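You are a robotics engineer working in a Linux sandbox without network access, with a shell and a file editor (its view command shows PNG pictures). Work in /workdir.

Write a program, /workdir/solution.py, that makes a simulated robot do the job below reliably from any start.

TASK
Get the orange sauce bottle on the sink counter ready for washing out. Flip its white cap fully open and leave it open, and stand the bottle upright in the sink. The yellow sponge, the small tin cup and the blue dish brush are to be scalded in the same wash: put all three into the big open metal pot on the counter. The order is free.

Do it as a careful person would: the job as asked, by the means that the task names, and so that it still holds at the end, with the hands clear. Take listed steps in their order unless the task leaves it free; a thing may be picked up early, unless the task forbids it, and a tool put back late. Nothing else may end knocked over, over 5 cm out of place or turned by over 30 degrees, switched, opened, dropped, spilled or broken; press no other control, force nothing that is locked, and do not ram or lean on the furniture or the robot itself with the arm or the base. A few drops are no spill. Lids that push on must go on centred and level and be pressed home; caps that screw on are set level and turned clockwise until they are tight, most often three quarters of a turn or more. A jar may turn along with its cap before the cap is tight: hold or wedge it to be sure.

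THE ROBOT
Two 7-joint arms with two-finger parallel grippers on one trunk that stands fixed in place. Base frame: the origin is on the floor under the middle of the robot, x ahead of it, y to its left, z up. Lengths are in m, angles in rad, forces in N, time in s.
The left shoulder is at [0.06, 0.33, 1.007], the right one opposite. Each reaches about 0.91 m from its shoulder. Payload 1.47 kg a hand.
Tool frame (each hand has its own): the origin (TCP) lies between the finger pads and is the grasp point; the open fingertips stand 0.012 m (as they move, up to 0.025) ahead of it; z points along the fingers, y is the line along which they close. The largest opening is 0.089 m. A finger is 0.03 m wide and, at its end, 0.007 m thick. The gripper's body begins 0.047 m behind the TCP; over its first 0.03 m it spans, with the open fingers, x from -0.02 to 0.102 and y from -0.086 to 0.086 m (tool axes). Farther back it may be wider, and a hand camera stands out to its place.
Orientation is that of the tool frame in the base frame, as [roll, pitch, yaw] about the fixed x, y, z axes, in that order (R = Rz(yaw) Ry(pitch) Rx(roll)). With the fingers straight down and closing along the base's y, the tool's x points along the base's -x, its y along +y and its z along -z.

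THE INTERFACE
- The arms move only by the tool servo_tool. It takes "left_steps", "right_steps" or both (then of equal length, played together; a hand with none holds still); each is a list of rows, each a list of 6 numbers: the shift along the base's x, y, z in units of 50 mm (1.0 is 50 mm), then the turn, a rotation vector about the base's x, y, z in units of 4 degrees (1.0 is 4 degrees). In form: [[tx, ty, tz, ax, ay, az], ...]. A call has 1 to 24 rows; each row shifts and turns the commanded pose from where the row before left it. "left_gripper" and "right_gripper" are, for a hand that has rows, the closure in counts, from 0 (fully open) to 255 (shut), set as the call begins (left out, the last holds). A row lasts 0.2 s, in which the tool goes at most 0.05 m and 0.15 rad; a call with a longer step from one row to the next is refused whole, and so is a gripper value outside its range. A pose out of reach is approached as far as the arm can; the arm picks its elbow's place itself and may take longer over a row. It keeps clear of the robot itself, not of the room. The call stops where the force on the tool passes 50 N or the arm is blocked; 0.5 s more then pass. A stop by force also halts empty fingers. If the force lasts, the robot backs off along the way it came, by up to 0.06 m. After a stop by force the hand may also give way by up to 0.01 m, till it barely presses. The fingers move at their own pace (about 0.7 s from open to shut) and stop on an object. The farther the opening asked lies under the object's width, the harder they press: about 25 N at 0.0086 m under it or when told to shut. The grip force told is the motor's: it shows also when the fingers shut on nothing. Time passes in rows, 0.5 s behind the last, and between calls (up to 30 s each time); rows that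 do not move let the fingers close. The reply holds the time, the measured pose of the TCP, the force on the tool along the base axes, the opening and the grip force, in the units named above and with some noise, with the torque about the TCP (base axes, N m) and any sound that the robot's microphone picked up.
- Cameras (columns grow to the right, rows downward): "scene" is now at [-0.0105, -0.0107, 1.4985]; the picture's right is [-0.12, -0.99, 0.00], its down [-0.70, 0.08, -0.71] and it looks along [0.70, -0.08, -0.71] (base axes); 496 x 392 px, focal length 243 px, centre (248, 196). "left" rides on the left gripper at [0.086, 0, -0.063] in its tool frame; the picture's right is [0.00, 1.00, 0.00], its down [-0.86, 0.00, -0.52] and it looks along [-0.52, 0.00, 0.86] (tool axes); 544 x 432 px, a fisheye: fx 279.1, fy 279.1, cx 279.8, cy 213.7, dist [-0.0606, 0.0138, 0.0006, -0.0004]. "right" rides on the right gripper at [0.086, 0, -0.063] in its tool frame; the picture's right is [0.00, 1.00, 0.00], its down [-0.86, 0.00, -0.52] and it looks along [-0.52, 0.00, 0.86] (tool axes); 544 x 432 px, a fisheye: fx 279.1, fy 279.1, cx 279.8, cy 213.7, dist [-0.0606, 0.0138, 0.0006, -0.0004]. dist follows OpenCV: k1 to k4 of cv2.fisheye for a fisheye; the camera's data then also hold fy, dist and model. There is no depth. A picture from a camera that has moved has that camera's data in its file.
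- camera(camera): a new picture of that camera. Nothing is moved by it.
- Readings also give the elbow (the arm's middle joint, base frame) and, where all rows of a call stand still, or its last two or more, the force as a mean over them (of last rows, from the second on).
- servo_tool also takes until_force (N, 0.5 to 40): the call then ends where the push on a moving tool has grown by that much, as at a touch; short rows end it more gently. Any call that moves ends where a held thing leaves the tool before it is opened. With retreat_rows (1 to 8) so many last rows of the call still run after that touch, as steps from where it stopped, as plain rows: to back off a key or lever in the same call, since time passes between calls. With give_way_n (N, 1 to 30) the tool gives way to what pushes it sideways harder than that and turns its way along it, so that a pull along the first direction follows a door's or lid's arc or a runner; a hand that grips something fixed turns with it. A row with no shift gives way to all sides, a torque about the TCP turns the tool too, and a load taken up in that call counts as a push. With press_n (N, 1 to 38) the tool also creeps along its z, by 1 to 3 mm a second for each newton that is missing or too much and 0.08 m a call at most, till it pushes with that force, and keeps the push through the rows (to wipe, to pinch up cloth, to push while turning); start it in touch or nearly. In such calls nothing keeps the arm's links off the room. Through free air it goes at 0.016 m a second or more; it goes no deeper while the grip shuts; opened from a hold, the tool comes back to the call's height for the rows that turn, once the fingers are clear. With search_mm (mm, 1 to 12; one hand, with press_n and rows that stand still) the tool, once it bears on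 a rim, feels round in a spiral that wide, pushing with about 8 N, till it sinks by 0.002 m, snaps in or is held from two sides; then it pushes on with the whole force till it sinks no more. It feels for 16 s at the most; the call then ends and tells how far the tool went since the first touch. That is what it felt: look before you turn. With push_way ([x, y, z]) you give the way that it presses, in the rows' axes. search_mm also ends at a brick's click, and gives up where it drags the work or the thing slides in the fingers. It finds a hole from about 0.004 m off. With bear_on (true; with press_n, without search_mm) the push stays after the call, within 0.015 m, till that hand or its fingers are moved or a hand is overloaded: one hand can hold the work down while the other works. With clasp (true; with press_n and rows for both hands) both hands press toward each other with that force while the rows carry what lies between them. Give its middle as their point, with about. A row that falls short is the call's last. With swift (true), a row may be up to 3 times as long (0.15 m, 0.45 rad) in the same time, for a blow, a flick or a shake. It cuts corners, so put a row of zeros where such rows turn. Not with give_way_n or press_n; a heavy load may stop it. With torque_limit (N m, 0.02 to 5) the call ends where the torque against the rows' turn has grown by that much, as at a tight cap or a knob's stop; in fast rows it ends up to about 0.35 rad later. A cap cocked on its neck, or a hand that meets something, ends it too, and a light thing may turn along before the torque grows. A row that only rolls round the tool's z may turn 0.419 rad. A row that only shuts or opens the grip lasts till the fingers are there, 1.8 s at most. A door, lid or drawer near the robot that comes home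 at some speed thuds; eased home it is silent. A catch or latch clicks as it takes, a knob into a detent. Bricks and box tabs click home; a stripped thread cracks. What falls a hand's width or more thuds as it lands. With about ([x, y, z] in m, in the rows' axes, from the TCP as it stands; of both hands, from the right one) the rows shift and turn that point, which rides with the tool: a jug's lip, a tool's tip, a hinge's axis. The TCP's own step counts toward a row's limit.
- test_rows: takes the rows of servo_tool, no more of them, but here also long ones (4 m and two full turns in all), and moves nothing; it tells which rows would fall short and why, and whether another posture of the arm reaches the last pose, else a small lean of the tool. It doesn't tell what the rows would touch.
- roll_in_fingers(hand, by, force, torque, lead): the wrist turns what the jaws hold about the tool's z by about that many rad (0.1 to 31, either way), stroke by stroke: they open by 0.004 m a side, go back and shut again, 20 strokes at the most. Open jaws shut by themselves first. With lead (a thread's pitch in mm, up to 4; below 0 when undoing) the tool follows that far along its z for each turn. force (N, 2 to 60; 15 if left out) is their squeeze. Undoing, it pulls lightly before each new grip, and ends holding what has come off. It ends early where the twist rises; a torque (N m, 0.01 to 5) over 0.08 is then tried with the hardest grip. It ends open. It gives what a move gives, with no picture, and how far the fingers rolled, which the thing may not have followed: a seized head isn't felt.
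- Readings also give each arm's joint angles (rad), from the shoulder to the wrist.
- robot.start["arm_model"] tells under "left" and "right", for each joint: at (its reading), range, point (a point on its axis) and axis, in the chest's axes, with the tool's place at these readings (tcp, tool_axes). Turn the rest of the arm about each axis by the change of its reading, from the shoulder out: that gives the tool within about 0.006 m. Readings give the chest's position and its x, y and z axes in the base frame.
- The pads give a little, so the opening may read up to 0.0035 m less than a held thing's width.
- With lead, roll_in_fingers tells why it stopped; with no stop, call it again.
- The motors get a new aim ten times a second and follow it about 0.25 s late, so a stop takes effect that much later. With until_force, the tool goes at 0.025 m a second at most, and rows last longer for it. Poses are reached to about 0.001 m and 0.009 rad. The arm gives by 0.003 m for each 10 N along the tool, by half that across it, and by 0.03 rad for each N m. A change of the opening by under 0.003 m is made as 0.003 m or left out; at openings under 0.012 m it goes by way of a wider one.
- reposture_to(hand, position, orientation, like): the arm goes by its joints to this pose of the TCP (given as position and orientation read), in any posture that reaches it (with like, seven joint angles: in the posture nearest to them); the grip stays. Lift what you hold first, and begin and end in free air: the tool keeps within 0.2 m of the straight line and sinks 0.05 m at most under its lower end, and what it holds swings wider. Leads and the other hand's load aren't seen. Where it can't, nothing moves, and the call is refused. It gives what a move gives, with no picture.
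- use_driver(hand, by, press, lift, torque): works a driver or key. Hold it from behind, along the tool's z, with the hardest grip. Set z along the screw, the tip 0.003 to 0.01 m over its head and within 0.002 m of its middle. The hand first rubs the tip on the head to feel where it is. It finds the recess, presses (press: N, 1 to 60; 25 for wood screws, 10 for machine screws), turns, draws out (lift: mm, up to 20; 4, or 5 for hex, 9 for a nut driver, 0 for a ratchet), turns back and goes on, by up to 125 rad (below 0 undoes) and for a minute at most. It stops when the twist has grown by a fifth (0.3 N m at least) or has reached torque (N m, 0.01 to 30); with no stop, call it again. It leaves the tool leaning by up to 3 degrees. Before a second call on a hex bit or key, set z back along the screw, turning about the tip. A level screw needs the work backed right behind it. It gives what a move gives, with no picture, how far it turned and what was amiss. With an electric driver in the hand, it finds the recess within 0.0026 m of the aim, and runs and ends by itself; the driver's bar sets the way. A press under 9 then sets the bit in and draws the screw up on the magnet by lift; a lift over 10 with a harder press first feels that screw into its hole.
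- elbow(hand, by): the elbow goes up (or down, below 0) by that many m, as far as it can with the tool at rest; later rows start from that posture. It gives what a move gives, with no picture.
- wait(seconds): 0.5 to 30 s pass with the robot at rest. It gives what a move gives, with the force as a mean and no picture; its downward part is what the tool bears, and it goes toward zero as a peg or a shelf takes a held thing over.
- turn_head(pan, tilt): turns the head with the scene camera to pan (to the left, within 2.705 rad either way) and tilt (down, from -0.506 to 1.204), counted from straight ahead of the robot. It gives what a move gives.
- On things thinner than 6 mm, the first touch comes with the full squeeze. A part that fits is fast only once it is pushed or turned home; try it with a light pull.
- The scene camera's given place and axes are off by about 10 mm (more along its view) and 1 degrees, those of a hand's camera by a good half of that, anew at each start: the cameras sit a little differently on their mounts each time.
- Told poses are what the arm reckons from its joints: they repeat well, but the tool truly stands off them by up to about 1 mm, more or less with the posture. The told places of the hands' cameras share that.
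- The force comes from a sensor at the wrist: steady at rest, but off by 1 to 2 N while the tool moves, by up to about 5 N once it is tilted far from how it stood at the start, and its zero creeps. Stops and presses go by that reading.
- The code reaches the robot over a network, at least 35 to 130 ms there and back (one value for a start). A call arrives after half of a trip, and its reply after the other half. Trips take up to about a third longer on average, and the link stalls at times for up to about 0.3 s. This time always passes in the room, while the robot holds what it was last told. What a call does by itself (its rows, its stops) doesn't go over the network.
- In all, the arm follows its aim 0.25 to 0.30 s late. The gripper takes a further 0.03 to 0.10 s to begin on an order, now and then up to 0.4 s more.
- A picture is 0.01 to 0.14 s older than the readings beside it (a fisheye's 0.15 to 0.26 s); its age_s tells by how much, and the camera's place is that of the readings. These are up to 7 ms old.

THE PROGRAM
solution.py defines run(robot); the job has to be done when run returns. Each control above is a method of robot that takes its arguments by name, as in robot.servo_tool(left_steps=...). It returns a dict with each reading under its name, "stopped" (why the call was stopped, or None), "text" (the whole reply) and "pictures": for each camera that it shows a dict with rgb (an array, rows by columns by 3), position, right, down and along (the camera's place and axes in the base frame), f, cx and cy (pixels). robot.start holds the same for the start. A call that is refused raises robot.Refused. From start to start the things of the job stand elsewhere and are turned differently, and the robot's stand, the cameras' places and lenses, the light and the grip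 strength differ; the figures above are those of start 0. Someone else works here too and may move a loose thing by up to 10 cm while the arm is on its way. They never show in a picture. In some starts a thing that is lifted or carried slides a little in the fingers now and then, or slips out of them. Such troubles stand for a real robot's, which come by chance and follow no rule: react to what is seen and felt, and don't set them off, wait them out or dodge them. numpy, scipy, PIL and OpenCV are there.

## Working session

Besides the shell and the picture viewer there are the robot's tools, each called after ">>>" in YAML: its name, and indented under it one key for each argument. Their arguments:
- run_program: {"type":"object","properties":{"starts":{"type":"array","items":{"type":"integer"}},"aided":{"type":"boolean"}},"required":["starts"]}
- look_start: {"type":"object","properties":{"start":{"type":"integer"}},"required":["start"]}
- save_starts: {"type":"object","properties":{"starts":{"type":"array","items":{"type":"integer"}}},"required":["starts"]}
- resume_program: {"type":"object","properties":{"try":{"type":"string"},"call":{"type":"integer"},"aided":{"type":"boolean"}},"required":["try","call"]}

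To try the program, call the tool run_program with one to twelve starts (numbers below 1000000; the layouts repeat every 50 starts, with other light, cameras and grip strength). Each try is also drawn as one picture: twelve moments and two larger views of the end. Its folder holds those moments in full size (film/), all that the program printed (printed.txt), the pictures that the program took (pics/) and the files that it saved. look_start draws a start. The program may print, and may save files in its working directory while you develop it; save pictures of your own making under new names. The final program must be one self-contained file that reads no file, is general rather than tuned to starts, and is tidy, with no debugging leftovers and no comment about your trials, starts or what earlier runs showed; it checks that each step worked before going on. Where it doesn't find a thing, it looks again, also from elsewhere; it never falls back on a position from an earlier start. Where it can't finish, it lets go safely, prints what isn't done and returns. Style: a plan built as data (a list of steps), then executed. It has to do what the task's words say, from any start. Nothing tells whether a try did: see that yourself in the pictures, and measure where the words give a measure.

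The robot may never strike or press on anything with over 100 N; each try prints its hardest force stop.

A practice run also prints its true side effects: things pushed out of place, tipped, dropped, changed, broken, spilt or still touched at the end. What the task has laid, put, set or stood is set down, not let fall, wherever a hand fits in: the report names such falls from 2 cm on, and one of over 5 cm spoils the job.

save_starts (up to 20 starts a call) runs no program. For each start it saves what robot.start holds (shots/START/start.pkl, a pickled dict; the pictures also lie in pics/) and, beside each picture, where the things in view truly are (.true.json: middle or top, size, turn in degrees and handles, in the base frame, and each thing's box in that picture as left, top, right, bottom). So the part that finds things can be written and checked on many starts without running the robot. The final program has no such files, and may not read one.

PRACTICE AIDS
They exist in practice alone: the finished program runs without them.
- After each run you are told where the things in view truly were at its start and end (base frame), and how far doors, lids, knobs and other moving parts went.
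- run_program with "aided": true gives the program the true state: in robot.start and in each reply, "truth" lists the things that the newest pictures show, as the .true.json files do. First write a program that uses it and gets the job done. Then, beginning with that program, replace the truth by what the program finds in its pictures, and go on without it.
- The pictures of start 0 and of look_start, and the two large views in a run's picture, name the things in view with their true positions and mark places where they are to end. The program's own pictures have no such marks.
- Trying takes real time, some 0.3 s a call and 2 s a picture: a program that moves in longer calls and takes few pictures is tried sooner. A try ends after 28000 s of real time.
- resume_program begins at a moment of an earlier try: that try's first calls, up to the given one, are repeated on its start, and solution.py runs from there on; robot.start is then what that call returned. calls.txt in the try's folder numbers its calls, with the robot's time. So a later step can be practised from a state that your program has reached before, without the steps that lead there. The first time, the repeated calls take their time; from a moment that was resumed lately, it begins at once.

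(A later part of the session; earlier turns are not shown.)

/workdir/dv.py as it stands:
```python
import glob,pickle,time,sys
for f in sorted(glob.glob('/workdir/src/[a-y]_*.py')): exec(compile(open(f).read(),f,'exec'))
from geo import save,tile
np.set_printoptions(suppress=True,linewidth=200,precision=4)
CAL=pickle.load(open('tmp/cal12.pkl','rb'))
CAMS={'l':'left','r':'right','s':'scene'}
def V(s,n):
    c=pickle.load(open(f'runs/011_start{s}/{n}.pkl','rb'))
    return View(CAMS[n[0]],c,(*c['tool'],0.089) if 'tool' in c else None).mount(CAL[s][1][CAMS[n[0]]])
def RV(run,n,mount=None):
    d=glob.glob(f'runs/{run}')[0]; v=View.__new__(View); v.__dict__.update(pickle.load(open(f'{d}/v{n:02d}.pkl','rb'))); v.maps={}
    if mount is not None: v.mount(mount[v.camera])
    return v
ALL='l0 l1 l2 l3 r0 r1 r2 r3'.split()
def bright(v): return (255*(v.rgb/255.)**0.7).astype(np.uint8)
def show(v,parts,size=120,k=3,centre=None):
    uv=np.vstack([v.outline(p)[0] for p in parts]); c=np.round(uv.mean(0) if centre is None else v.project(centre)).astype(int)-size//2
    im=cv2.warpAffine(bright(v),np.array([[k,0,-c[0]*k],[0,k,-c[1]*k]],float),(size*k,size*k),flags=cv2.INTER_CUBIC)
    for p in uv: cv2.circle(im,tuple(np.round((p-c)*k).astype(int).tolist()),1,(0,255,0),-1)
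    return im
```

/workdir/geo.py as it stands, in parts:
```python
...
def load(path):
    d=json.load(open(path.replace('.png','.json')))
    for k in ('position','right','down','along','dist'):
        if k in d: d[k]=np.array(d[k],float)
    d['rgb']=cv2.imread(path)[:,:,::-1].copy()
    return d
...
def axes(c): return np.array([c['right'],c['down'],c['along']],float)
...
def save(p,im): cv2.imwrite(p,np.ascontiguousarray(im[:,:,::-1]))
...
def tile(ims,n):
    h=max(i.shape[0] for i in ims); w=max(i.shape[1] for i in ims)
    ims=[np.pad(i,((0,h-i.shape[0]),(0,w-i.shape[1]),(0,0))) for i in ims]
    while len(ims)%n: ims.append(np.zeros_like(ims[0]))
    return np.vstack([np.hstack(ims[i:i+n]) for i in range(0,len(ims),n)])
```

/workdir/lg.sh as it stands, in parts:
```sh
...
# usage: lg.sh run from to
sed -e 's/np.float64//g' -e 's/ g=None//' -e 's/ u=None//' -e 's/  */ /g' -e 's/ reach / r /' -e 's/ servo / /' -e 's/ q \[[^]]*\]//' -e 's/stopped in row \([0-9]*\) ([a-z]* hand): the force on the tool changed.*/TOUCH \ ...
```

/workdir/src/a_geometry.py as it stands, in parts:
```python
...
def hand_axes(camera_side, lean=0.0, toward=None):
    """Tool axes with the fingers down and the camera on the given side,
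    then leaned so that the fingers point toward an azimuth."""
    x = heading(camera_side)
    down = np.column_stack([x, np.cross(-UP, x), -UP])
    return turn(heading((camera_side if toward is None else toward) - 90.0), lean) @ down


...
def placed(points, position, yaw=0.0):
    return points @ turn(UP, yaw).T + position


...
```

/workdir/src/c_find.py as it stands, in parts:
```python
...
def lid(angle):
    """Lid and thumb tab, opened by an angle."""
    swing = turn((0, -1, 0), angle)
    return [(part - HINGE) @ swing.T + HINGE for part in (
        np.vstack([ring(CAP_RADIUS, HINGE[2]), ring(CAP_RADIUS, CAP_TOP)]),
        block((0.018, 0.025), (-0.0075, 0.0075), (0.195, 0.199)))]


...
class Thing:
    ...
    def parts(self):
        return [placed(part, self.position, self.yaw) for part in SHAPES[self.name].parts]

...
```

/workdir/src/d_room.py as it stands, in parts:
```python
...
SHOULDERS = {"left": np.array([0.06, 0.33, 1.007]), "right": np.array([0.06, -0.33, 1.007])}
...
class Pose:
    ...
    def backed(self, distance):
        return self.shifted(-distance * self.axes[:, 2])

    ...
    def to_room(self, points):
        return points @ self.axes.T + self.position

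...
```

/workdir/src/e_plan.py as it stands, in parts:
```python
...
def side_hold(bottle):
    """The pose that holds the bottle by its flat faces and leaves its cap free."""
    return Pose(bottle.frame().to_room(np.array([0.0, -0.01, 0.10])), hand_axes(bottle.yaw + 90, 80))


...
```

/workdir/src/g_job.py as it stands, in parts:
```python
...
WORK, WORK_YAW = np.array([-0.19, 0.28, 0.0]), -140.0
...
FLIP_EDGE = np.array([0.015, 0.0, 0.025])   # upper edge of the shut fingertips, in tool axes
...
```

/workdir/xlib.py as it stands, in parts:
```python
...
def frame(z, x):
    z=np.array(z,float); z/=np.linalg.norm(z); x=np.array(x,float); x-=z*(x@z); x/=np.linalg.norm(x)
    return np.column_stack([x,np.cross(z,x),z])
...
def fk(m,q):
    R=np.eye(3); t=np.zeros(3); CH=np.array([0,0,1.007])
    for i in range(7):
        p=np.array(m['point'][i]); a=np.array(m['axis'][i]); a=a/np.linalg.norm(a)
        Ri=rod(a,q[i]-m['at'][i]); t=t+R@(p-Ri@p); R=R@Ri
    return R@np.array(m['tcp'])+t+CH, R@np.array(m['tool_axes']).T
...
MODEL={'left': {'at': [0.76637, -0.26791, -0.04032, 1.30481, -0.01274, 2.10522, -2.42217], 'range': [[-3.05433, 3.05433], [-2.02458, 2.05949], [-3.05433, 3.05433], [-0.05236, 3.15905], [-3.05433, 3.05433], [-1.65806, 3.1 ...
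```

View /workdir/runs/014_start0/film.png

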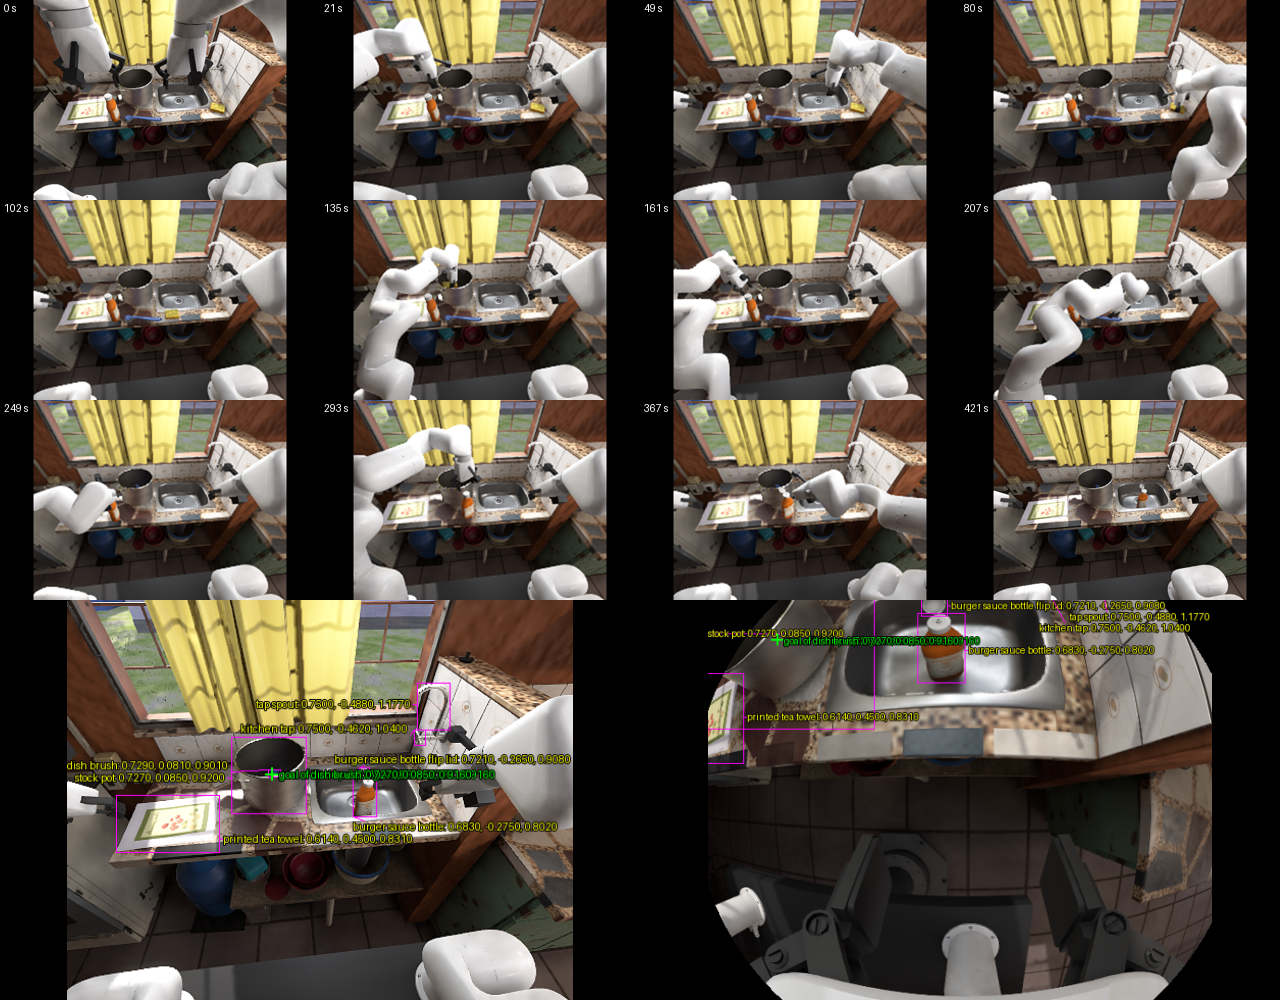

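```bash
cd /workdir; grep -B4 -A2 "out of reach" runs/014_start2/log.txt | cut -c1-420 | head -8; echo; grep -B9 -A1 "out of reach" runs/014_start4/log.txt | cut -c1-420
```

```text
    grasp [ 0.5114 -0.0606  0.8639] side 90 turn 138 lean [35. -0.] reach 0.003 
    end [0.7274 0.0353 0.9236] side 14 turn 38 lean [-2. -7.] reach -0.002 tilt 29
  203.2 servo left n=1 g=97 u=None -> [ 0.7292 -0.005   1.0885] side 93 turn 115 lean [-24. -18.] reach 0.010 F [0.3, -0.7, 0.8] w 0.0548 gf 0.1 q [ 0.46  0.7  -0.14  0.88  0.39  1.13  1.91]
  206.4 servo left n=15 g=None u=None -> [ 0.4757 -0.1298  1.0322] side 57 turn 116 lean [ 25. -27.] reach 0.030 F [0.4, 1.0, -0.4] w 0.0548 gf 0.0 q [ 1.23  0.63 -0.26  1.11 -0.48  1.55  2.04]
TROUBLE the left arm didn't get there: out of reach
  207.8 servo left n=1 g=0 u=None -> [ 0.4755 -0.1299  1.0323] side 57 turn 116 lean [ 25. -27.] reach 0.030 F [0.7, 1.0, -0.3] w 0.0888 gf 0.1 q [ 1.23  0.63 -0.26  1.11 -0.47  1.55  2.04]
  209.1 servo right n=1 g=0 u=None -> [ 0.35   -0.3199  1.1504] side 0 turn -3 lean [  0. -31.] reach 0.309 F [-0.2, 0.0, 0.0] w 0.0888 gf 0.0 q [ 0.06 -1.06 -0.    2.48 -0.03  1.18  0.06]
--

  force right [ 0.62  0.18 -0.09]
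  447.7 servo right n=2 g=None u=None -> [0.4399 0.0651 1.057 ] side 42 turn -5 lean [ 34. -36.] reach 0.293 F [0.7, 0.3, -0.4] w 0.0 gf 20.4 q [-0.36 -0.48  1.17  2.31  1.16  0.29 -0.78]
  force right [ 0.66  0.18 -0.41]
  449.9 servo right n=2 g=None u=None -> [0.4419 0.0667 1.0571] side 43 turn -4 lean [ 34. -37.] reach 0.293 F [-1.0, -1.3, 3.2] w 0.0 gf 21.8 q [-0.35 -0.46  1.17  2.31  1.16  0.27 -0.81]
  force right [-1.27 -1.65  3.19]
  453.9 servo right n=11 g=None u=None -> [0.3847 0.0136 1.1019] side 43 turn -5 lean [ 35. -37.] reach 0.336 F [0.5, 0.1, 0.0] w 0.0 gf 20.5 q [-0.09 -0.8   0.82  2.48  1.13  0.55 -0.73]
  455.1 servo left n=1 g=0 u=None -> [0.4216 0.0616 0.9286] side -47 turn -18 lean [-59. -54.] reach 0.419 F [-1.3, -0.7, 1.1] w 0.0889 gf 0.0 q [ 2.22 -1.7  -1.7   2.92  0.07 -1.2  -1.74]
  456.8 servo left n=5 g=None u=None -> [0.374  0.112  0.9405] side -47 turn -25 lean [-59. -54.] reach 0.487 F [-1.2, -0.6, 1.0] w 0.0889 gf 0.1 q [ 1.94 -1.65 -1.7   3.16  0.1  -1.16 -1.74]
  457.7 servo left n=16 g=None u=None -> [0.3739 0.1266 0.9509] side -44 turn -25 lean [-56. -53.] reach 0.508 F [-1.1, -0.8, 1.2] w 0.0889 gf 0.0 q [ 1.93 -1.98 -1.43  3.14  0.54 -1.27 -2.06]
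TROUBLE the left arm didn't get there: out of reach
```

```bash
cd /workdir && awk '/^SET bottle/{s++} s==1' runs/014_start4/log.txt | sed -e 's/np.float64//g' -e 's/ g=None//' -e 's/ u=None//' -e 's/  */ /g' -e 's/ servo / /' -e 's/stopped in row.*/TOUCH/' | cut -c1-210 | head -42; echo; awk '/^SET bottle/{s++} s==1' runs/014_start0/log.txt | sed -e 's/np.float64//g' -e 's/ g=None//' -e 's/ u=None//' -e 's/  */ /g' -e 's/ servo / /' -e 's/stopped in row.*/TOUCH/' | grep -v "^ force" | cut -c1-210 | head -46
```

```text
SET bottle [0.4287 0.0544 0.8287] yaw -140.2 lid 0
 view 51 left
CONFIRM bottle [0.4281 0.0541 0.8287] yaw -136.7 lid 0 shift [-0.6 -0.4 0. ] 3.5 cert [(0.83)]
 397.3 left n=1 g=0 -> [0.4288 0.0546 1.0965] side -140 turn -103 lean [-0. 0.] reach 0.129 F [-0.1, 0.0, 0.1] w 0.0889 gf 0.0 q [ 0.73 -0.06 -0.09 1.74 -0. 1.47 -1.8 ]
 402.9 left n=24 -> [0.3776 0.1077 1.0961] side -54 turn -30 lean [-54. -50.] reach 0.478 F [-0.5, -0.4, 1.0] w 0.0889 gf 0.0 q [ 1.09 -1. -0.35 3.03 0.6 -0.29 -0.97]
 405.1 left n=8 -> [0.3742 0.1106 0.9419] side -46 turn -23 lean [-58. -55.] reach 0.486 F [-1.2, -0.9, 1.2] w 0.0889 gf 0.1 q [ 1.97 -1.67 -1.69 3.16 0.11 -1.2 -1.75]
 view 52 left
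CONFIRM bottle [0.4277 0.0536 0.8287] yaw -136.9 lid 0 shift [-0.4 -0.4 0. ] -0.3 cert [(0.81), (0.5)]
 407.3 left n=1 -> [0.3781 0.1066 0.9389] side -46 turn -23 lean [-58. -55.] reach 0.479 F [-1.1, -0.8, 1.1] w 0.0889 gf 0.1 q [ 1.99 -1.67 -1.7 3.14 0.1 -1.2 -1.75]
 410.5 left n=13 u=3.0 -> [0.4215 0.0608 0.9282] side -47 turn -18 lean [-59. -54.] reach 0.418 F [-1.2, -0.7, 1.3] w 0.0889 gf 0.0 q [ 2.22 -1.7 -1.7 2.92 0.07 -1.21 -1.74]
 412.3 left n=1 g=255 -> [0.4214 0.0611 0.9284] side -47 turn -18 lean [-59. -54.] reach 0.418 F [-2.2, -1.6, 1.1] w 0.0498 gf 27.5 q [ 2.22 -1.7 -1.7 2.92 0.07 -1.2 -1.74]
 413.7 right n=1 g=255 -> [ 0.3501 -0.3204 1.1506] side -0 turn -3 lean [ -0. -31.] reach 0.310 F [0.2, 0.0, -0.2] w 0.0 gf 20.7 q [-0.43 -1.1 0.22 2.47 0.36 1.24 -0.3 ]
 417.1 right n=14 -> [ 0.3559 -0.0141 1.009 ] side 43 turn -7 lean [ 49. -53.] reach 0.465 F [0.6, 0.1, 0.1] w 0.0 gf 20.0 q [-0.09 -1.03 1.12 2.79 2.56 0.48 -1.76]
 view 53 right
 419.9 right n=5 -> [0.3857 0.0139 1.0094] side 43 turn -6 lean [ 49. -53.] reach 0.424 F [0.8, 0.4, -0.4] w 0.0 gf 20.3 q [-0.28 -0.96 1.21 2.66 2.58 0.52 -1.8 ]
 423.6 right n=16 u=2.0 -> [0.3943 0.0227 1.0094] side 43 turn -6 lean [ 49. -52.] reach 0.412 F [0.2, -0.1, -0.2] w 0.0 gf 20.8 q [-0.34 -0.94 1.24 2.62 2.58 0.53 -1.8 ] TOUCH
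 429.0 right n=24 -> [0.3988 0.0271 1.0523] side 43 turn -6 lean [ 35. -38.] reach 0.354 F [-0.5, -0.3, 0.0] w 0.0 gf 20.5 q [-0.11 -0.64 0.97 2.5 1.35 0.31 -0.92]
 434.2 right n=23 -> [0.4292 0.0546 1.0648] side 43 turn -4 lean [ 34. -36.] reach 0.305 F [0.6, 0.0, -0.6] w 0.0 gf 20.3 q [-0.28 -0.54 1.08 2.35 1.18 0.34 -0.81]
 force right [ 0.69 0.1 -0.57]
 436.6 right n=3 -> [0.4314 0.0578 1.0636] side 43 turn -4 lean [ 34. -36.] reach 0.302 F [0.4, 0.0, -0.2] w 0.0 gf 20.6 q [-0.3 -0.52 1.1 2.34 1.18 0.32 -0.8 ]
 force right [ 0.37 -0.11 -0.2 ]
 438.8 right n=2 -> [0.4334 0.0587 1.0627] side 43 turn -4 lean [ 34. -37.] reach 0.301 F [0.4, 0.1, -0.1] w 0.0 gf 20.1 q [-0.3 -0.51 1.11 2.34 1.18 0.31 -0.81]
 force right [ 0.5 0.08 -0.29]
 441.1 right n=2 -> [0.4355 0.0611 1.0614] side 43 turn -4 lean [ 34. -37.] reach 0.298 F [0.4, 0.2, -0.5] w 0.0 gf 20.6 q [-0.32 -0.5 1.12 2.33 1.18 0.3 -0.8 ]
 force right [ 0.42 0.17 -0.49]
 443.3 right n=2 -> [0.4379 0.0626 1.0601] side 43 turn -4 lean [ 34. -37.] reach 0.297 F [0.6, 0.3, -0.4] w 0.0 gf 20.3 q [-0.33 -0.49 1.14 2.33 1.17 0.3 -0.8 ]
 force right [ 0.53 0.21 -0.39]
 445.5 right n=2 -> [0.4387 0.0641 1.0581] side 43 turn -4 lean [ 34. -36.] reach 0.296 F [0.6, 0.3, -0.1] w 0.0 gf 20.2 q [-0.34 -0.48 1.15 2.32 1.17 0.28 -0.81]
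 force right [ 0.62 0.18 -0.09]
 447.7 right n=2 -> [0.4399 0.0651 1.057 ] side 42 turn -5 lean [ 34. -36.] reach 0.293 F [0.7, 0.3, -0.4] w 0.0 gf 20.4 q [-0.36 -0.48 1.17 2.31 1.16 0.29 -0.78]
 force right [ 0.66 0.18 -0.41]
 449.9 right n=2 -> [0.4419 0.0667 1.0571] side 43 turn -4 lean [ 34. -37.] reach 0.293 F [-1.0, -1.3, 3.2] w 0.0 gf 21.8 q [-0.35 -0.46 1.17 2.31 1.16 0.27 -0.81]
 force right [-1.27 -1.65 3.19]
 453.9 right n=11 -> [0.3847 0.0136 1.1019] side 43 turn -5 lean [ 35. -37.] reach 0.336 F [0.5, 0.1, 0.0] w 0.0 gf 20.5 q [-0.09 -0.8 0.82 2.48 1.13 0.55 -0.73]
 455.1 left n=1 g=0 -> [0.4216 0.0616 0.9286] side -47 turn -18 lean [-59. -54.] reach 0.419 F [-1.3, -0.7, 1.1] w 0.0889 gf 0.0 q [ 2.22 -1.7 -1.7 2.92 0.07 -1.2 -1.74]
 456.8 left n=5 -> [0.374 0.112 0.9405] side -47 turn -25 lean [-59. -54.] reach 0.487 F [-1.2, -0.6, 1.0] w 0.0889 gf 0.1 q [ 1.94 -1.65 -1.7 3.16 0.1 -1.16 -1.74]
 457.7 left n=16 -> [0.3739 0.1266 0.9509] side -44 turn -25 lean [-56. -53.] reach 0.508 F [-1.1, -0.8, 1.2] w 0.0889 gf 0.0 q [ 1.93 -1.98 -1.43 3.14 0.54 -1.27 -2.06]
TROUBLE the left arm didn't get there: out of reach

SET bottle [0.5269 0.007 0.831 ] yaw -140.2 lid 0
 view 35 left
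CONFIRM bottle [0.5266 0.0084 0.831 ] yaw -140.9 lid 0 shift [-0.3 1.5 0. ] -0.7 cert [(0.8)]
 293.2 left n=1 g=0 -> [0.5265 0.0071 1.0979] side -140 turn -106 lean [-0. -0.] reach 0.044 F [-0.5, 0.0, -0.3] w 0.0888 gf 0.1 q [ 0.26 0.38 0.48 1.21 -0.17 1.59 -1.74]
 298.8 left n=24 -> [0.4805 0.0642 1.0982] side -58 turn -37 lean [-57. -47.] reach 0.375 F [-2.0, -0.1, 0.9] w 0.0888 gf 0.1 q [ 0.4 -0.44 0.1 2.49 2. 0.43 -2.24]
 301.1 left n=8 -> [0.4776 0.0701 0.9432] side -51 turn -31 lean [-62. -50.] reach 0.386 F [-2.2, -0.2, 1.0] w 0.0888 gf 0.0 q [ 0.29 -0.1 0.07 2.68 2.47 0.93 -2.78]
 view 36 left
CONFIRM bottle [0.5268 0.0086 0.831 ] yaw -142.1 lid 0 shift [0.1 0.2 0. ] -1.1 cert [(0.8), (0.63)]
 303.3 left n=1 -> [0.4825 0.065 0.942 ] side -51 turn -31 lean [-63. -49.] reach 0.378 F [-2.1, 0.0, 0.7] w 0.0888 gf 0.0 q [ 0.29 -0.08 0.07 2.66 2.46 0.93 -2.78]
 306.5 left n=13 u=3.0 -> [0.5201 0.0171 0.9314] side -52 turn -28 lean [-63. -49.] reach 0.320 F [-2.3, 0.0, 0.9] w 0.0888 gf 0.0 q [ 0.33 0.11 0.12 2.46 2.55 0.9 -2.85]
 308.2 left n=1 g=255 -> [0.5203 0.0178 0.9316] side -52 turn -28 lean [-63. -49.] reach 0.320 F [-1.9, 0.5, 1.1] w 0.05 gf 25.0 q [ 0.33 0.11 0.12 2.46 2.55 0.9 -2.84]
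 309.9 right n=1 g=255 -> [ 0.35 -0.3199 1.1494] side 0 turn -3 lean [ 0. -31.] reach 0.311 F [0.0, -0.2, 0.2] w 0.0 gf 19.8 q [ 0.05 -1.06 0. 2.49 -0.02 1.17 0.05]
 313.3 right n=13 -> [ 0.4486 -0.0526 1.0114] side 38 turn 4 lean [ 44. -57.] reach 0.421 F [0.1, -0.1, 0.1] w 0.0 gf 20.3 q [ 1.06 -0.13 -0.47 2.87 -0.07 -0.86 -0.04]
 view 37 right
 316.1 right n=5 -> [ 0.4808 -0.0273 1.0114] side 38 turn 3 lean [ 44. -57.] reach 0.380 F [0.0, 0.1, 0.1] w 0.0 gf 20.0 q [ 1.05 0.01 -0.48 2.73 -0.12 -0.86 0.06]
 319.8 right n=16 u=2.0 -> [ 0.4907 -0.0195 1.0114] side 38 turn 3 lean [ 44. -57.] reach 0.367 F [-0.3, -0.5, 0.3] w 0.0 gf 20.4 q [ 1.05 0.04 -0.48 2.68 -0.13 -0.84 0.07] TOUCH
 325.2 right n=24 -> [ 0.4954 -0.0167 1.0529] side 38 turn 3 lean [ 32. -41.] reach 0.315 F [0.1, 0.1, 0.2] w 0.0 gf 20.0 q [ 0.8 -0.24 -0.17 2.5 0.08 -0.03 -0.13]
 330.6 right n=24 -> [0.5256 0.0087 1.0673] side 38 turn 2 lean [ 31. -39.] reach 0.266 F [0.2, -0.1, 0.2] w 0.0 gf 19.7 q [ 0.77 -0.13 -0.13 2.32 0.08 0.08 -0.1 ]
 331.4 right n=1 -> [0.5273 0.0093 1.0686] side 38 turn 3 lean [ 31. -39.] reach 0.263 F [-0.3, 0.1, 0.3] w 0.0 gf 19.9 q [ 0.77 -0.13 -0.14 2.31 0.09 0.09 -0.12]
 333.9 right n=3 -> [0.531 0.0117 1.0664] side 38 turn 3 lean [ 31. -39.] reach 0.260 F [-0.2, 0.0, 0.1] w 0.0 gf 20.3 q [ 0.78 -0.11 -0.14 2.3 0.1 0.08 -0.13]
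 336.1 right n=2 -> [0.5331 0.0137 1.0645] side 38 turn 3 lean [ 31. -40.] reach 0.260 F [0.1, -0.1, 0.1] w 0.0 gf 20.6 q [ 0.78 -0.1 -0.14 2.3 0.12 0.06 -0.14]
 338.3 right n=2 -> [0.5348 0.0145 1.0633] side 38 turn 3 lean [ 31. -39.] reach 0.257 F [0.2, 0.3, 0.3] w 0.0 gf 20.8 q [ 0.78 -0.09 -0.14 2.28 0.11 0.08 -0.14]
 340.5 right n=2 -> [0.5371 0.0167 1.0628] side 38 turn 3 lean [ 31. -39.] reach 0.254 F [0.3, 0.0, 0.1] w 0.0 gf 20.2 q [ 0.78 -0.08 -0.14 2.28 0.12 0.08 -0.14]
 342.7 right n=2 -> [0.5385 0.0177 1.0612] side 38 turn 3 lean [ 31. -39.] reach 0.255 F [0.3, 0.1, 0.0] w 0.0 gf 20.6 q [ 0.8 -0.07 -0.15 2.28 0.16 0.06 -0.17]
 344.9 right n=2 -> [0.5397 0.0191 1.059 ] side 38 turn 3 lean [ 31. -40.] reach 0.254 F [-0.2, -0.8, 0.6] w 0.0 gf 20.6 q [ 0.78 -0.06 -0.14 2.27 0.12 0.05 -0.14]
 347.1 right n=2 -> [0.542 0.0209 1.0582] side 38 turn 3 lean [ 31. -39.] reach 0.250 F [0.0, 0.1, 0.4] w 0.0 gf 20.3 q [ 0.79 -0.05 -0.15 2.26 0.14 0.06 -0.16]
 349.3 right n=2 -> [0.5431 0.0207 1.0581] side 38 turn 3 lean [ 31. -39.] reach 0.251 F [-1.5, -0.6, 3.0] w 0.0 gf 18.9 q [ 0.8 -0.05 -0.16 2.26 0.2 0.05 -0.21]
 353.5 right n=11 -> [ 0.4814 -0.0271 1.1037] side 38 turn 3 lean [ 31. -39.] reach 0.296 F [0.2, 0.1, 0.0] w 0.0 gf 20.2 q [ 0.71 -0.37 -0.08 2.44 0.03 0.2 -0.07]
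 354.7 left n=1 g=0 -> [0.5203 0.0181 0.9315] side -52 turn -27 lean [-63. -49.] reach 0.320 F [-2.0, -0.1, 0.9] w 0.0888 gf 0.0 q [ 0.33 0.11 0.12 2.46 2.55 0.9 -2.84]
 356.3 left n=5 -> [0.4778 0.0723 0.9443] side -52 turn -33 lean [-63. -49.] reach 0.387 F [-1.9, -0.2, 0.6] w 0.0888 gf 0.0 q [ 0.28 -0.11 0.07 2.68 2.43 0.94 -2.77]
 360.4 left n=17 -> [0.3605 0.4012 1.1492] side 0 turn -20 lean [ -0. -31.] reach 0.300 F [-1.3, -0.2, 0.0] w 0.0888 gf 0.0 q [-0.51 -0.98 0.08 2.44 0.32 1.19 -0.49]
 361.8 repos left n=0 -> [0.3601 0.4001 1.1497] side -0 turn -20 lean [ -0. -31.] reach 0.300 F [-1.3, -0.4, 0.4] w 0.0888 gf 0.1 q [-0.04 -1. -0.17 2.45 -0.06 1.14 -0.16]
 363.4 right n=5 -> [ 0.4816 -0.0249 1.1204] side 36 turn -0 lean [ 13. -18.] reach 0.164 F [0.4, -0.2, 0.4] w 0.0 gf 20.3 q [ 0.66 -0.15 -0.03 1.9 -0.01 1.02 0.01]
 view 38 right
 366.2 right n=4 -> [ 0.4506 -0.0467 1.0904] side 36 turn 0 lean [ 27. -37.] reach 0.315 F [0.3, 0.0, -0.2] w 0.0 gf 20.2 q [ 0.65 -0.48 -0.02 2.5 -0.03 0.33 0.02]
 view 39 right
 369.5 right n=7 -> [0.5174 0.0019 1.1335] side 36 turn -0 lean [-0. 0.] reach 0.024 F [0.5, 0.2, -0.1] w 0.0 gf 20.2 q [ 0.64 0.39 -0.02 1.04 0.01 1.71 -0. ]
 view 40 right
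CONFIRM bottle [0.5258 0.0088 0.831 ] yaw -139.5 lid 150 shift [-1. 0.2 0. ] 2.6 cert [(0.89), (0.71), (0.54)]
CAP bottle [0.5258 0.0088 0.831 ] yaw -139.5 lid 138 tab [(-14.1), (-8.3), (1.0), (-0.1), (-0.3), (1.0)]
CARRY right bottle [0.5258 0.0088 0.831 ] yaw -139.5 lid 138 
 grasp [0.5236 0.007 1.0286] side 41 turn 5 lean [ 10. -11.] reach 0.142 
 end [ 0.6783 -0.2748 0.9016] side 16 turn 11 lean [ 4. -14.] reach 0.142 tilt 0
 372.5 right n=1 g=54 -> [0.5174 0.0018 1.1337] side 36 turn -0 lean [-0. 0.] reach 0.024 F [0.4, 0.3, 0.2] w 0.07 gf 0.0 q [ 0.64 0.39 -0.02 1.04 0.01 1.71 -0. ]
 374.1 right n=4 -> [ 0.4805 -0.0239 1.1852] side 36 turn -0 lean [ 13. -18.] reach 0.119 F [0.5, 0.2, 0.3] w 0.07 gf 0.2 q [ 0.65 -0.12 -0.02 1.68 -0.01 1.2 0.01]
 view 41 right
```

View /workdir/runs/014_start4/film.png

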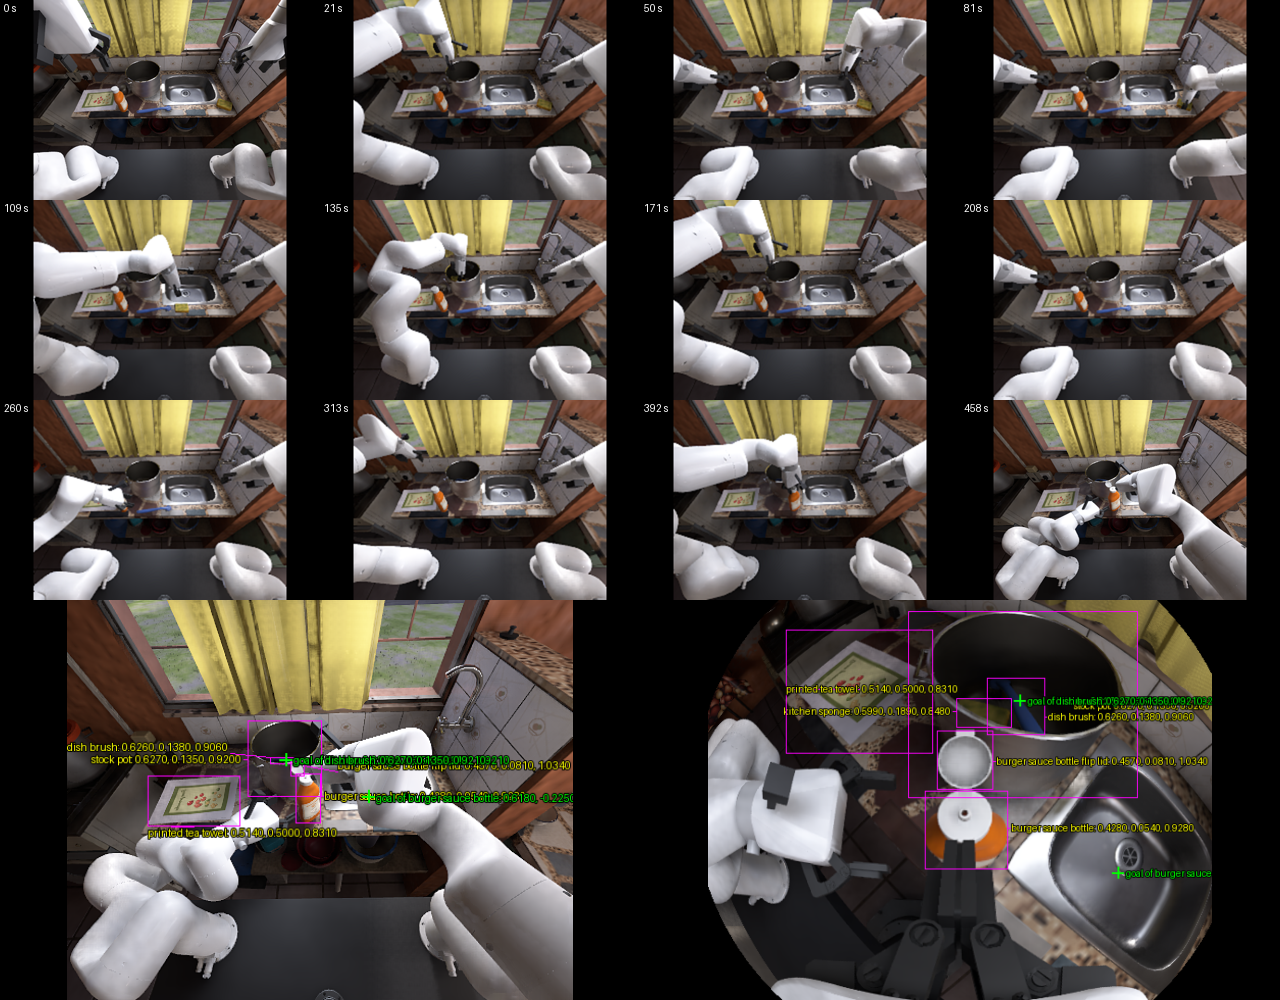

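```bash
cd /workdir && cat > p.py <<'E'
from dv import *
import xlib
TH=pickle.load(open('tmp/things.pkl','rb'))
print({s:(TH[s]['sink'][:2]-[0.718,-0.275]).round(2).tolist() for s in TH})
def margin(h,p,seeds):
    m=xlib.MODEL[h]; rg=np.array(m['range']); out=[]
    for q0 in seeds:
        def f(q):
            P,Q=xlib.fk(m,q); d=np.minimum(q-rg[:,0],rg[:,1]-q)
            return np.r_[100*(P-p.position),30*Rotation.from_matrix(Q@p.axes.T).as_rotvec(),0.1*np.exp(-3*d)]
        s=least_squares(f,q0,bounds=(rg[:,0],rg[:,1]),max_nfev=80); q=s.x
        out.append((np.minimum(q-rg[:,0],rg[:,1]-q).min()-np.linalg.norm(s.fun[:6]),q))
    return max(out,key=lambda e:e[0])
for dx,dy in ((-0.1,-0.05),(-0.1,0.1),(-0.05,0.05),(0,0),(0.05,-0.05),(0.05,0.1)):
    for yaw in (-140,-150,-160):
        b=Thing('bottle',np.array([0.718+dx,-0.275+dy,0.83])+WORK,yaw)
        hv=side_hold(b).backed(0.045)
        ax=hand_axes(yaw+180,72); fl=Pose(b.frame().to_room(np.array([0.04,0,0.187]))-ax@FLIP_EDGE,ax)
        ml,ql=margin('left',hv,[[0.5,0,0,2.6,0,-1,0],[2,-1.2,-1.5,2.6,0,-1,-1.5],[0,0,1,2.6,2,1,-2]])
        mr,qr=margin('right',fl,[[0.5,0,0,2.6,0,-1,0],[0,-1,1,2.6,2,.5,-1.5]])
        d=lambda h,p:np.linalg.norm(p.backed(0.247).position-SHOULDERS[h])
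        print(dx,dy,yaw,'L %.2f d %.2f'%(ml,d('left',hv)),ql.round(1),'R %.2f d %.2f'%(mr,d('right',fl)),qr.round(1),fl.backed(0.247).position.round(2))
E
python3 p.py
```

```text
{0: [-0.0, 0.0], 1: [0.05, 0.1], 2: [0.0, -0.05], 3: [-0.0, 0.05], 4: [-0.1, 0.05], 5: [0.0, -0.05], 6: [-0.0, -0.05], 7: [-0.05, -0.05], 8: [-0.05, 0.05], 9: [-0.05, 0.05], 10: [0.0, -0.0], 11: [0.0, -0.05]}
-0.1 -0.05 -140 L 0.29 d 0.23 [ 2.6 -1.3 -1.8  2.8  0.  -1.4 -1.3] R 0.28 d 0.18 [ 0.2 -0.8  0.6  2.9  2.5  0.4 -2.2] [ 0.2  -0.24  1.09]
-0.1 -0.05 -150 L 0.37 d 0.25 [-0.3  0.6  0.8  2.8 -0.5 -1.2 -0.4] R 0.31 d 0.19 [-0.1 -1.1  1.1  2.8  2.5  0.3 -1.6] [ 0.17 -0.2   1.09]
-0.1 -0.05 -160 L 0.51 d 0.28 [-0.3  0.6  0.6  2.6 -1.  -1.1 -0.2] R 0.42 d 0.21 [-0.1 -1.2  1.3  2.7  2.4  0.1 -1.2] [ 0.14 -0.15  1.09]
-0.1 0.1 -140 L 0.13 d 0.18 [-0.8  0.5  0.7  3.  -0.9 -1.3 -0.4] R 0.56 d 0.29 [-0.4 -1.3  1.4  2.5  2.5  0.5 -1.4] [ 0.2  -0.09  1.09]
-0.1 0.1 -150 L 0.31 d 0.22 [-0.9  0.5  0.6  2.8 -1.3 -1.2 -0.2] R 0.71 d 0.31 [-0.4 -1.2  1.5  2.4  2.3  0.2 -1.1] [ 0.17 -0.05  1.09]
-0.1 0.1 -160 L 0.53 d 0.27 [-1.   0.6  0.7  2.6 -1.6 -1.   0. ] R 0.85 d 0.35 [-0.5 -1.   1.7  2.3  2.  -0.2 -0.7] [0.14 0.   1.09]
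-0.05 0.05 -140 L 0.31 d 0.23 [-0.6  0.5  0.7  2.8 -0.7 -1.3 -0.3] R 0.53 d 0.28 [-0.5 -1.1  1.3  2.6  2.5  0.6 -1.6] [ 0.25 -0.14  1.09]
-0.05 0.05 -150 L 0.46 d 0.27 [-0.6  0.6  0.6  2.7 -1.1 -1.1 -0.2] R 0.60 d 0.29 [-0.5 -1.3  1.4  2.5  2.5  0.4 -1.3] [ 0.22 -0.1   1.09]
-0.05 0.05 -160 L 0.68 d 0.32 [-0.8  0.7  0.7  2.5 -1.5 -0.9  0.1] R 0.76 d 0.32 [-0.5 -1.2  1.5  2.4  2.3  0.1 -1. ] [ 0.19 -0.05  1.09]
0 0 -140 L 0.49 d 0.29 [-0.4  0.6  0.7  2.6 -0.5 -1.2 -0.3] R 0.55 d 0.29 [-0.6 -0.8  1.2  2.6  2.5  0.7 -1.9] [ 0.3  -0.19  1.09]
0 0 -150 L 0.57 d 0.33 [-0.4  0.6  0.5  2.5 -0.9 -1.1 -0.1] R 0.53 d 0.29 [-0.7 -1.2  1.4  2.6  2.5  0.6 -1.5] [ 0.27 -0.15  1.09]
0 0 -160 L 0.67 d 0.37 [-0.5  0.7  0.6  2.3 -1.3 -1.   0.1] R 0.64 d 0.31 [-0.7 -1.3  1.5  2.5  2.4  0.3 -1.2] [ 0.24 -0.1   1.09]
0.05 -0.05 -140 L 0.58 d 0.36 [ 2.5 -1.2 -1.8  2.5 -0.1 -0.9 -1.2] R 0.63 d 0.31 [-0.7 -0.5  1.1  2.5  2.4  0.7 -2.1] [ 0.35 -0.24  1.09]
0.05 -0.05 -150 L 0.70 d 0.39 [ 2.3 -1.2 -1.9  2.4 -0.4 -0.6 -1. ] R 0.51 d 0.30 [-0.8 -0.9  1.3  2.5  2.5  0.6 -1.9] [ 0.32 -0.2   1.09]
0.05 -0.05 -160 L 0.71 d 0.43 [-0.3  0.8  0.5  2.  -1.3 -0.9  0.3] R 0.55 d 0.31 [-0.8 -1.2  1.4  2.5  2.5  0.5 -1.4] [ 0.29 -0.15  1.09]
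0.05 0.1 -140 L 0.56 d 0.33 [-0.6  0.6  0.5  2.5 -1.  -1.1 -0. ] R 0.75 d 0.38 [ 0.5  0.2  0.2  2.4  0.  -0.8 -0.1] [ 0.35 -0.09  1.09]
0.05 0.1 -150 L 0.79 d 0.37 [-0.8  0.8  0.7  2.3 -1.4 -0.9  0.1] R 0.81 d 0.39 [ 1.   0.3 -0.1  2.4  0.5 -0.8 -0.2] [ 0.32 -0.05  1.09]
0.05 0.1 -160 L 0.79 d 0.42 [ 1.8 -1.2 -1.6  2.4  0.8  0.3 -2.2] R 0.82 d 0.41 [ 1.1  0.4 -0.   2.2  1.  -0.8 -0.5] [0.29 0.   1.09]
```

```bash
cd /workdir && grep -n -E "^(CAP|CONFIRM bottle|SET bottle)|view (3[8-9]|4|5|6)" runs/014_start1/log.txt | sed 's/np.float64//g' | cut -c1-150 | tr '\n' ';' | sed 's/[0-9]*:  view/v/g' | tr ';' '\n' | grep -v "^$" | paste -sd' ' | fold -w 3000 | sed 's/ [0-9]*:/\n/g' ; cat > p.py <<'E'
from dv import *
ims=[]
for run,ns,pos,yaw in (('014_start0',(38,39,40,42),(0.5258,0.0088,0.831),-139.5),('014_start0',(45,46,47),(0.681,-0.2745,0.704),-165)):
    for n in ns:
        v=RV(run,n); b=Thing('bottle',np.array(pos),yaw,150)
        ims.append(show(v,[placed(lid(150)[0],b.position,b.yaw),b.parts()[1]],130,3))
save('tmp/a.png',tile(ims,4))
E
python3 p.py
```

```text
v 4 left v 5 right v 6 right
CONFIRM bottle [0.5476 0.2851 0.8286] yaw 174.7 lid 0 shift [ 0.1 -0.6  0. ] 4.7 cert [(0.77), (0.76), (0.67)]
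CAP bottle [0.5476 0.2851 0.8286] yaw 174.7 lid 0 tab [(8.0), (-19.8), (-14.0), (-19.8), (2.5), (-20.4)]
CONFIRM bottle [0.5471 0.2855 0.8286] yaw 173.0 lid 0 shift [-0.5  0.4  0. ] -1.7 cert [(0.84)]
CONFIRM bottle [0.547  0.2852 0.8286] yaw 174.0 lid 0 shift [-0.1 -0.3  0. ] 1.0 cert [(0.84), (0.82)]
SET bottle [0.5796 0.1065 0.8286] yaw -139.8 lid 0
CONFIRM bottle [0.5781 0.1065 0.8286] yaw -142.4 lid 0 shift [-1.4  0.   0. ] -2.6 cert [(0.71)]
CONFIRM bottle [0.5781 0.1064 0.8286] yaw -140.2 lid 0 shift [-0.1 -0.1  0. ] 2.1 cert [(0.7), (0.53)] v 38 right v 39 right v 40 right
CONFIRM bottle [0.5788 0.1055 0.8286] yaw -139.7 lid 150 shift [ 0.7 -0.9  0. ] 0.5 cert [(0.87), (0.79), (0.63)]
CAP bottle [0.5788 0.1055 0.8286] yaw -139.7 lid 129 tab [(-2.7), (-7.9), (-5.4), (0.4), (-8.8), (-5.7)] v 41 left v 42 left v 43 left v 44 left v 45 right v 46 right v 47 right v 48 right v 49 left v 50 left v 51 left
CONFIRM bottle [0.578  0.1076 0.8286] yaw -139.8 lid 129 shift [-0.4  0.4  0. ] 2.6 cert [(0.67), (0.75), (0.77)]
CAP bottle [0.578  0.1076 0.8286] yaw -139.8 lid 138 tab [(-13.2), (-11.6), (-16.9), (-6.0), (-6.5), (-1.9)] v 52 left
CONFIRM bottle [0.5781 0.1073 0.8286] yaw -139.9 lid 138 shift [ 0.1 -0.3  0. ] -0.1 cert [(0.9)] v 53 left
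CONFIRM bottle [0.5779 0.1067 0.8286] yaw -141.3 lid 138 shift [-0.3 -0.5  0. ] -1.4 cert [(0.88), (0.53)] v 54 left v 55 left
SET bottle [0.5793 0.1072 0.8286] yaw -140.2 lid 138 v 56 left
CONFIRM bottle [0.5804 0.1064 0.8286] yaw -137.4 lid 138 shift [ 1.1 -0.8  0. ] 2.7 cert [(0.55)] v 57 left
CONFIRM bottle [0.5803 0.1063 0.8286] yaw -138.1 lid 138 shift [-0.1 -0.1  0. ] -0.7 cert [(0.55), (0.52)] v 58 right v 59 right v 60 right v 61 right
CONFIRM bottle [0.5815 0.1059 0.8286] yaw -137.2 lid 150 shift [ 1.2 -0.3  0. ] 0.9 cert [(0.86), (0.78), (0.81)]
CAP bottle [0.5815 0.1059 0.8286] yaw -137.2 lid 138 tab [(-7.1), (-7.7), (-4.0), (1.6), (-14.9), (-3.5)] v 62 right
CONFIRM bottle [0.5814 0.1059 0.8286] yaw -139.8 lid 138 shift [-0.1 -0.   0. ] -2.6 cert [(0.88)] v 63 right
CONFIRM bottle [0.5812 0.1059 0.8286] yaw -139.8 lid 138 shift [-0.2 -0.   0. ] 0.1 cert [(0.88), (0.68)] v 64 right v 65 right
SET bottle [ 0.7341 -0.1738  0.7016] yaw -162.2 lid 138 v 66 right v 67 right v 68 right
CONFIRM bottle [ 0.7342 -0.174   0.7016] yaw -164.1 lid 138 shift [ 0.1 -0.2  0. ] -1.9 cert [(0.89), (0.7), (0.67)]
CAP bottle [ 0.7342 -0.174   0.7016] yaw -164.1 lid 126 tab [(-5.5), (4.2), (0.6), (-1.3), (-10.9), (0.4)]
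```

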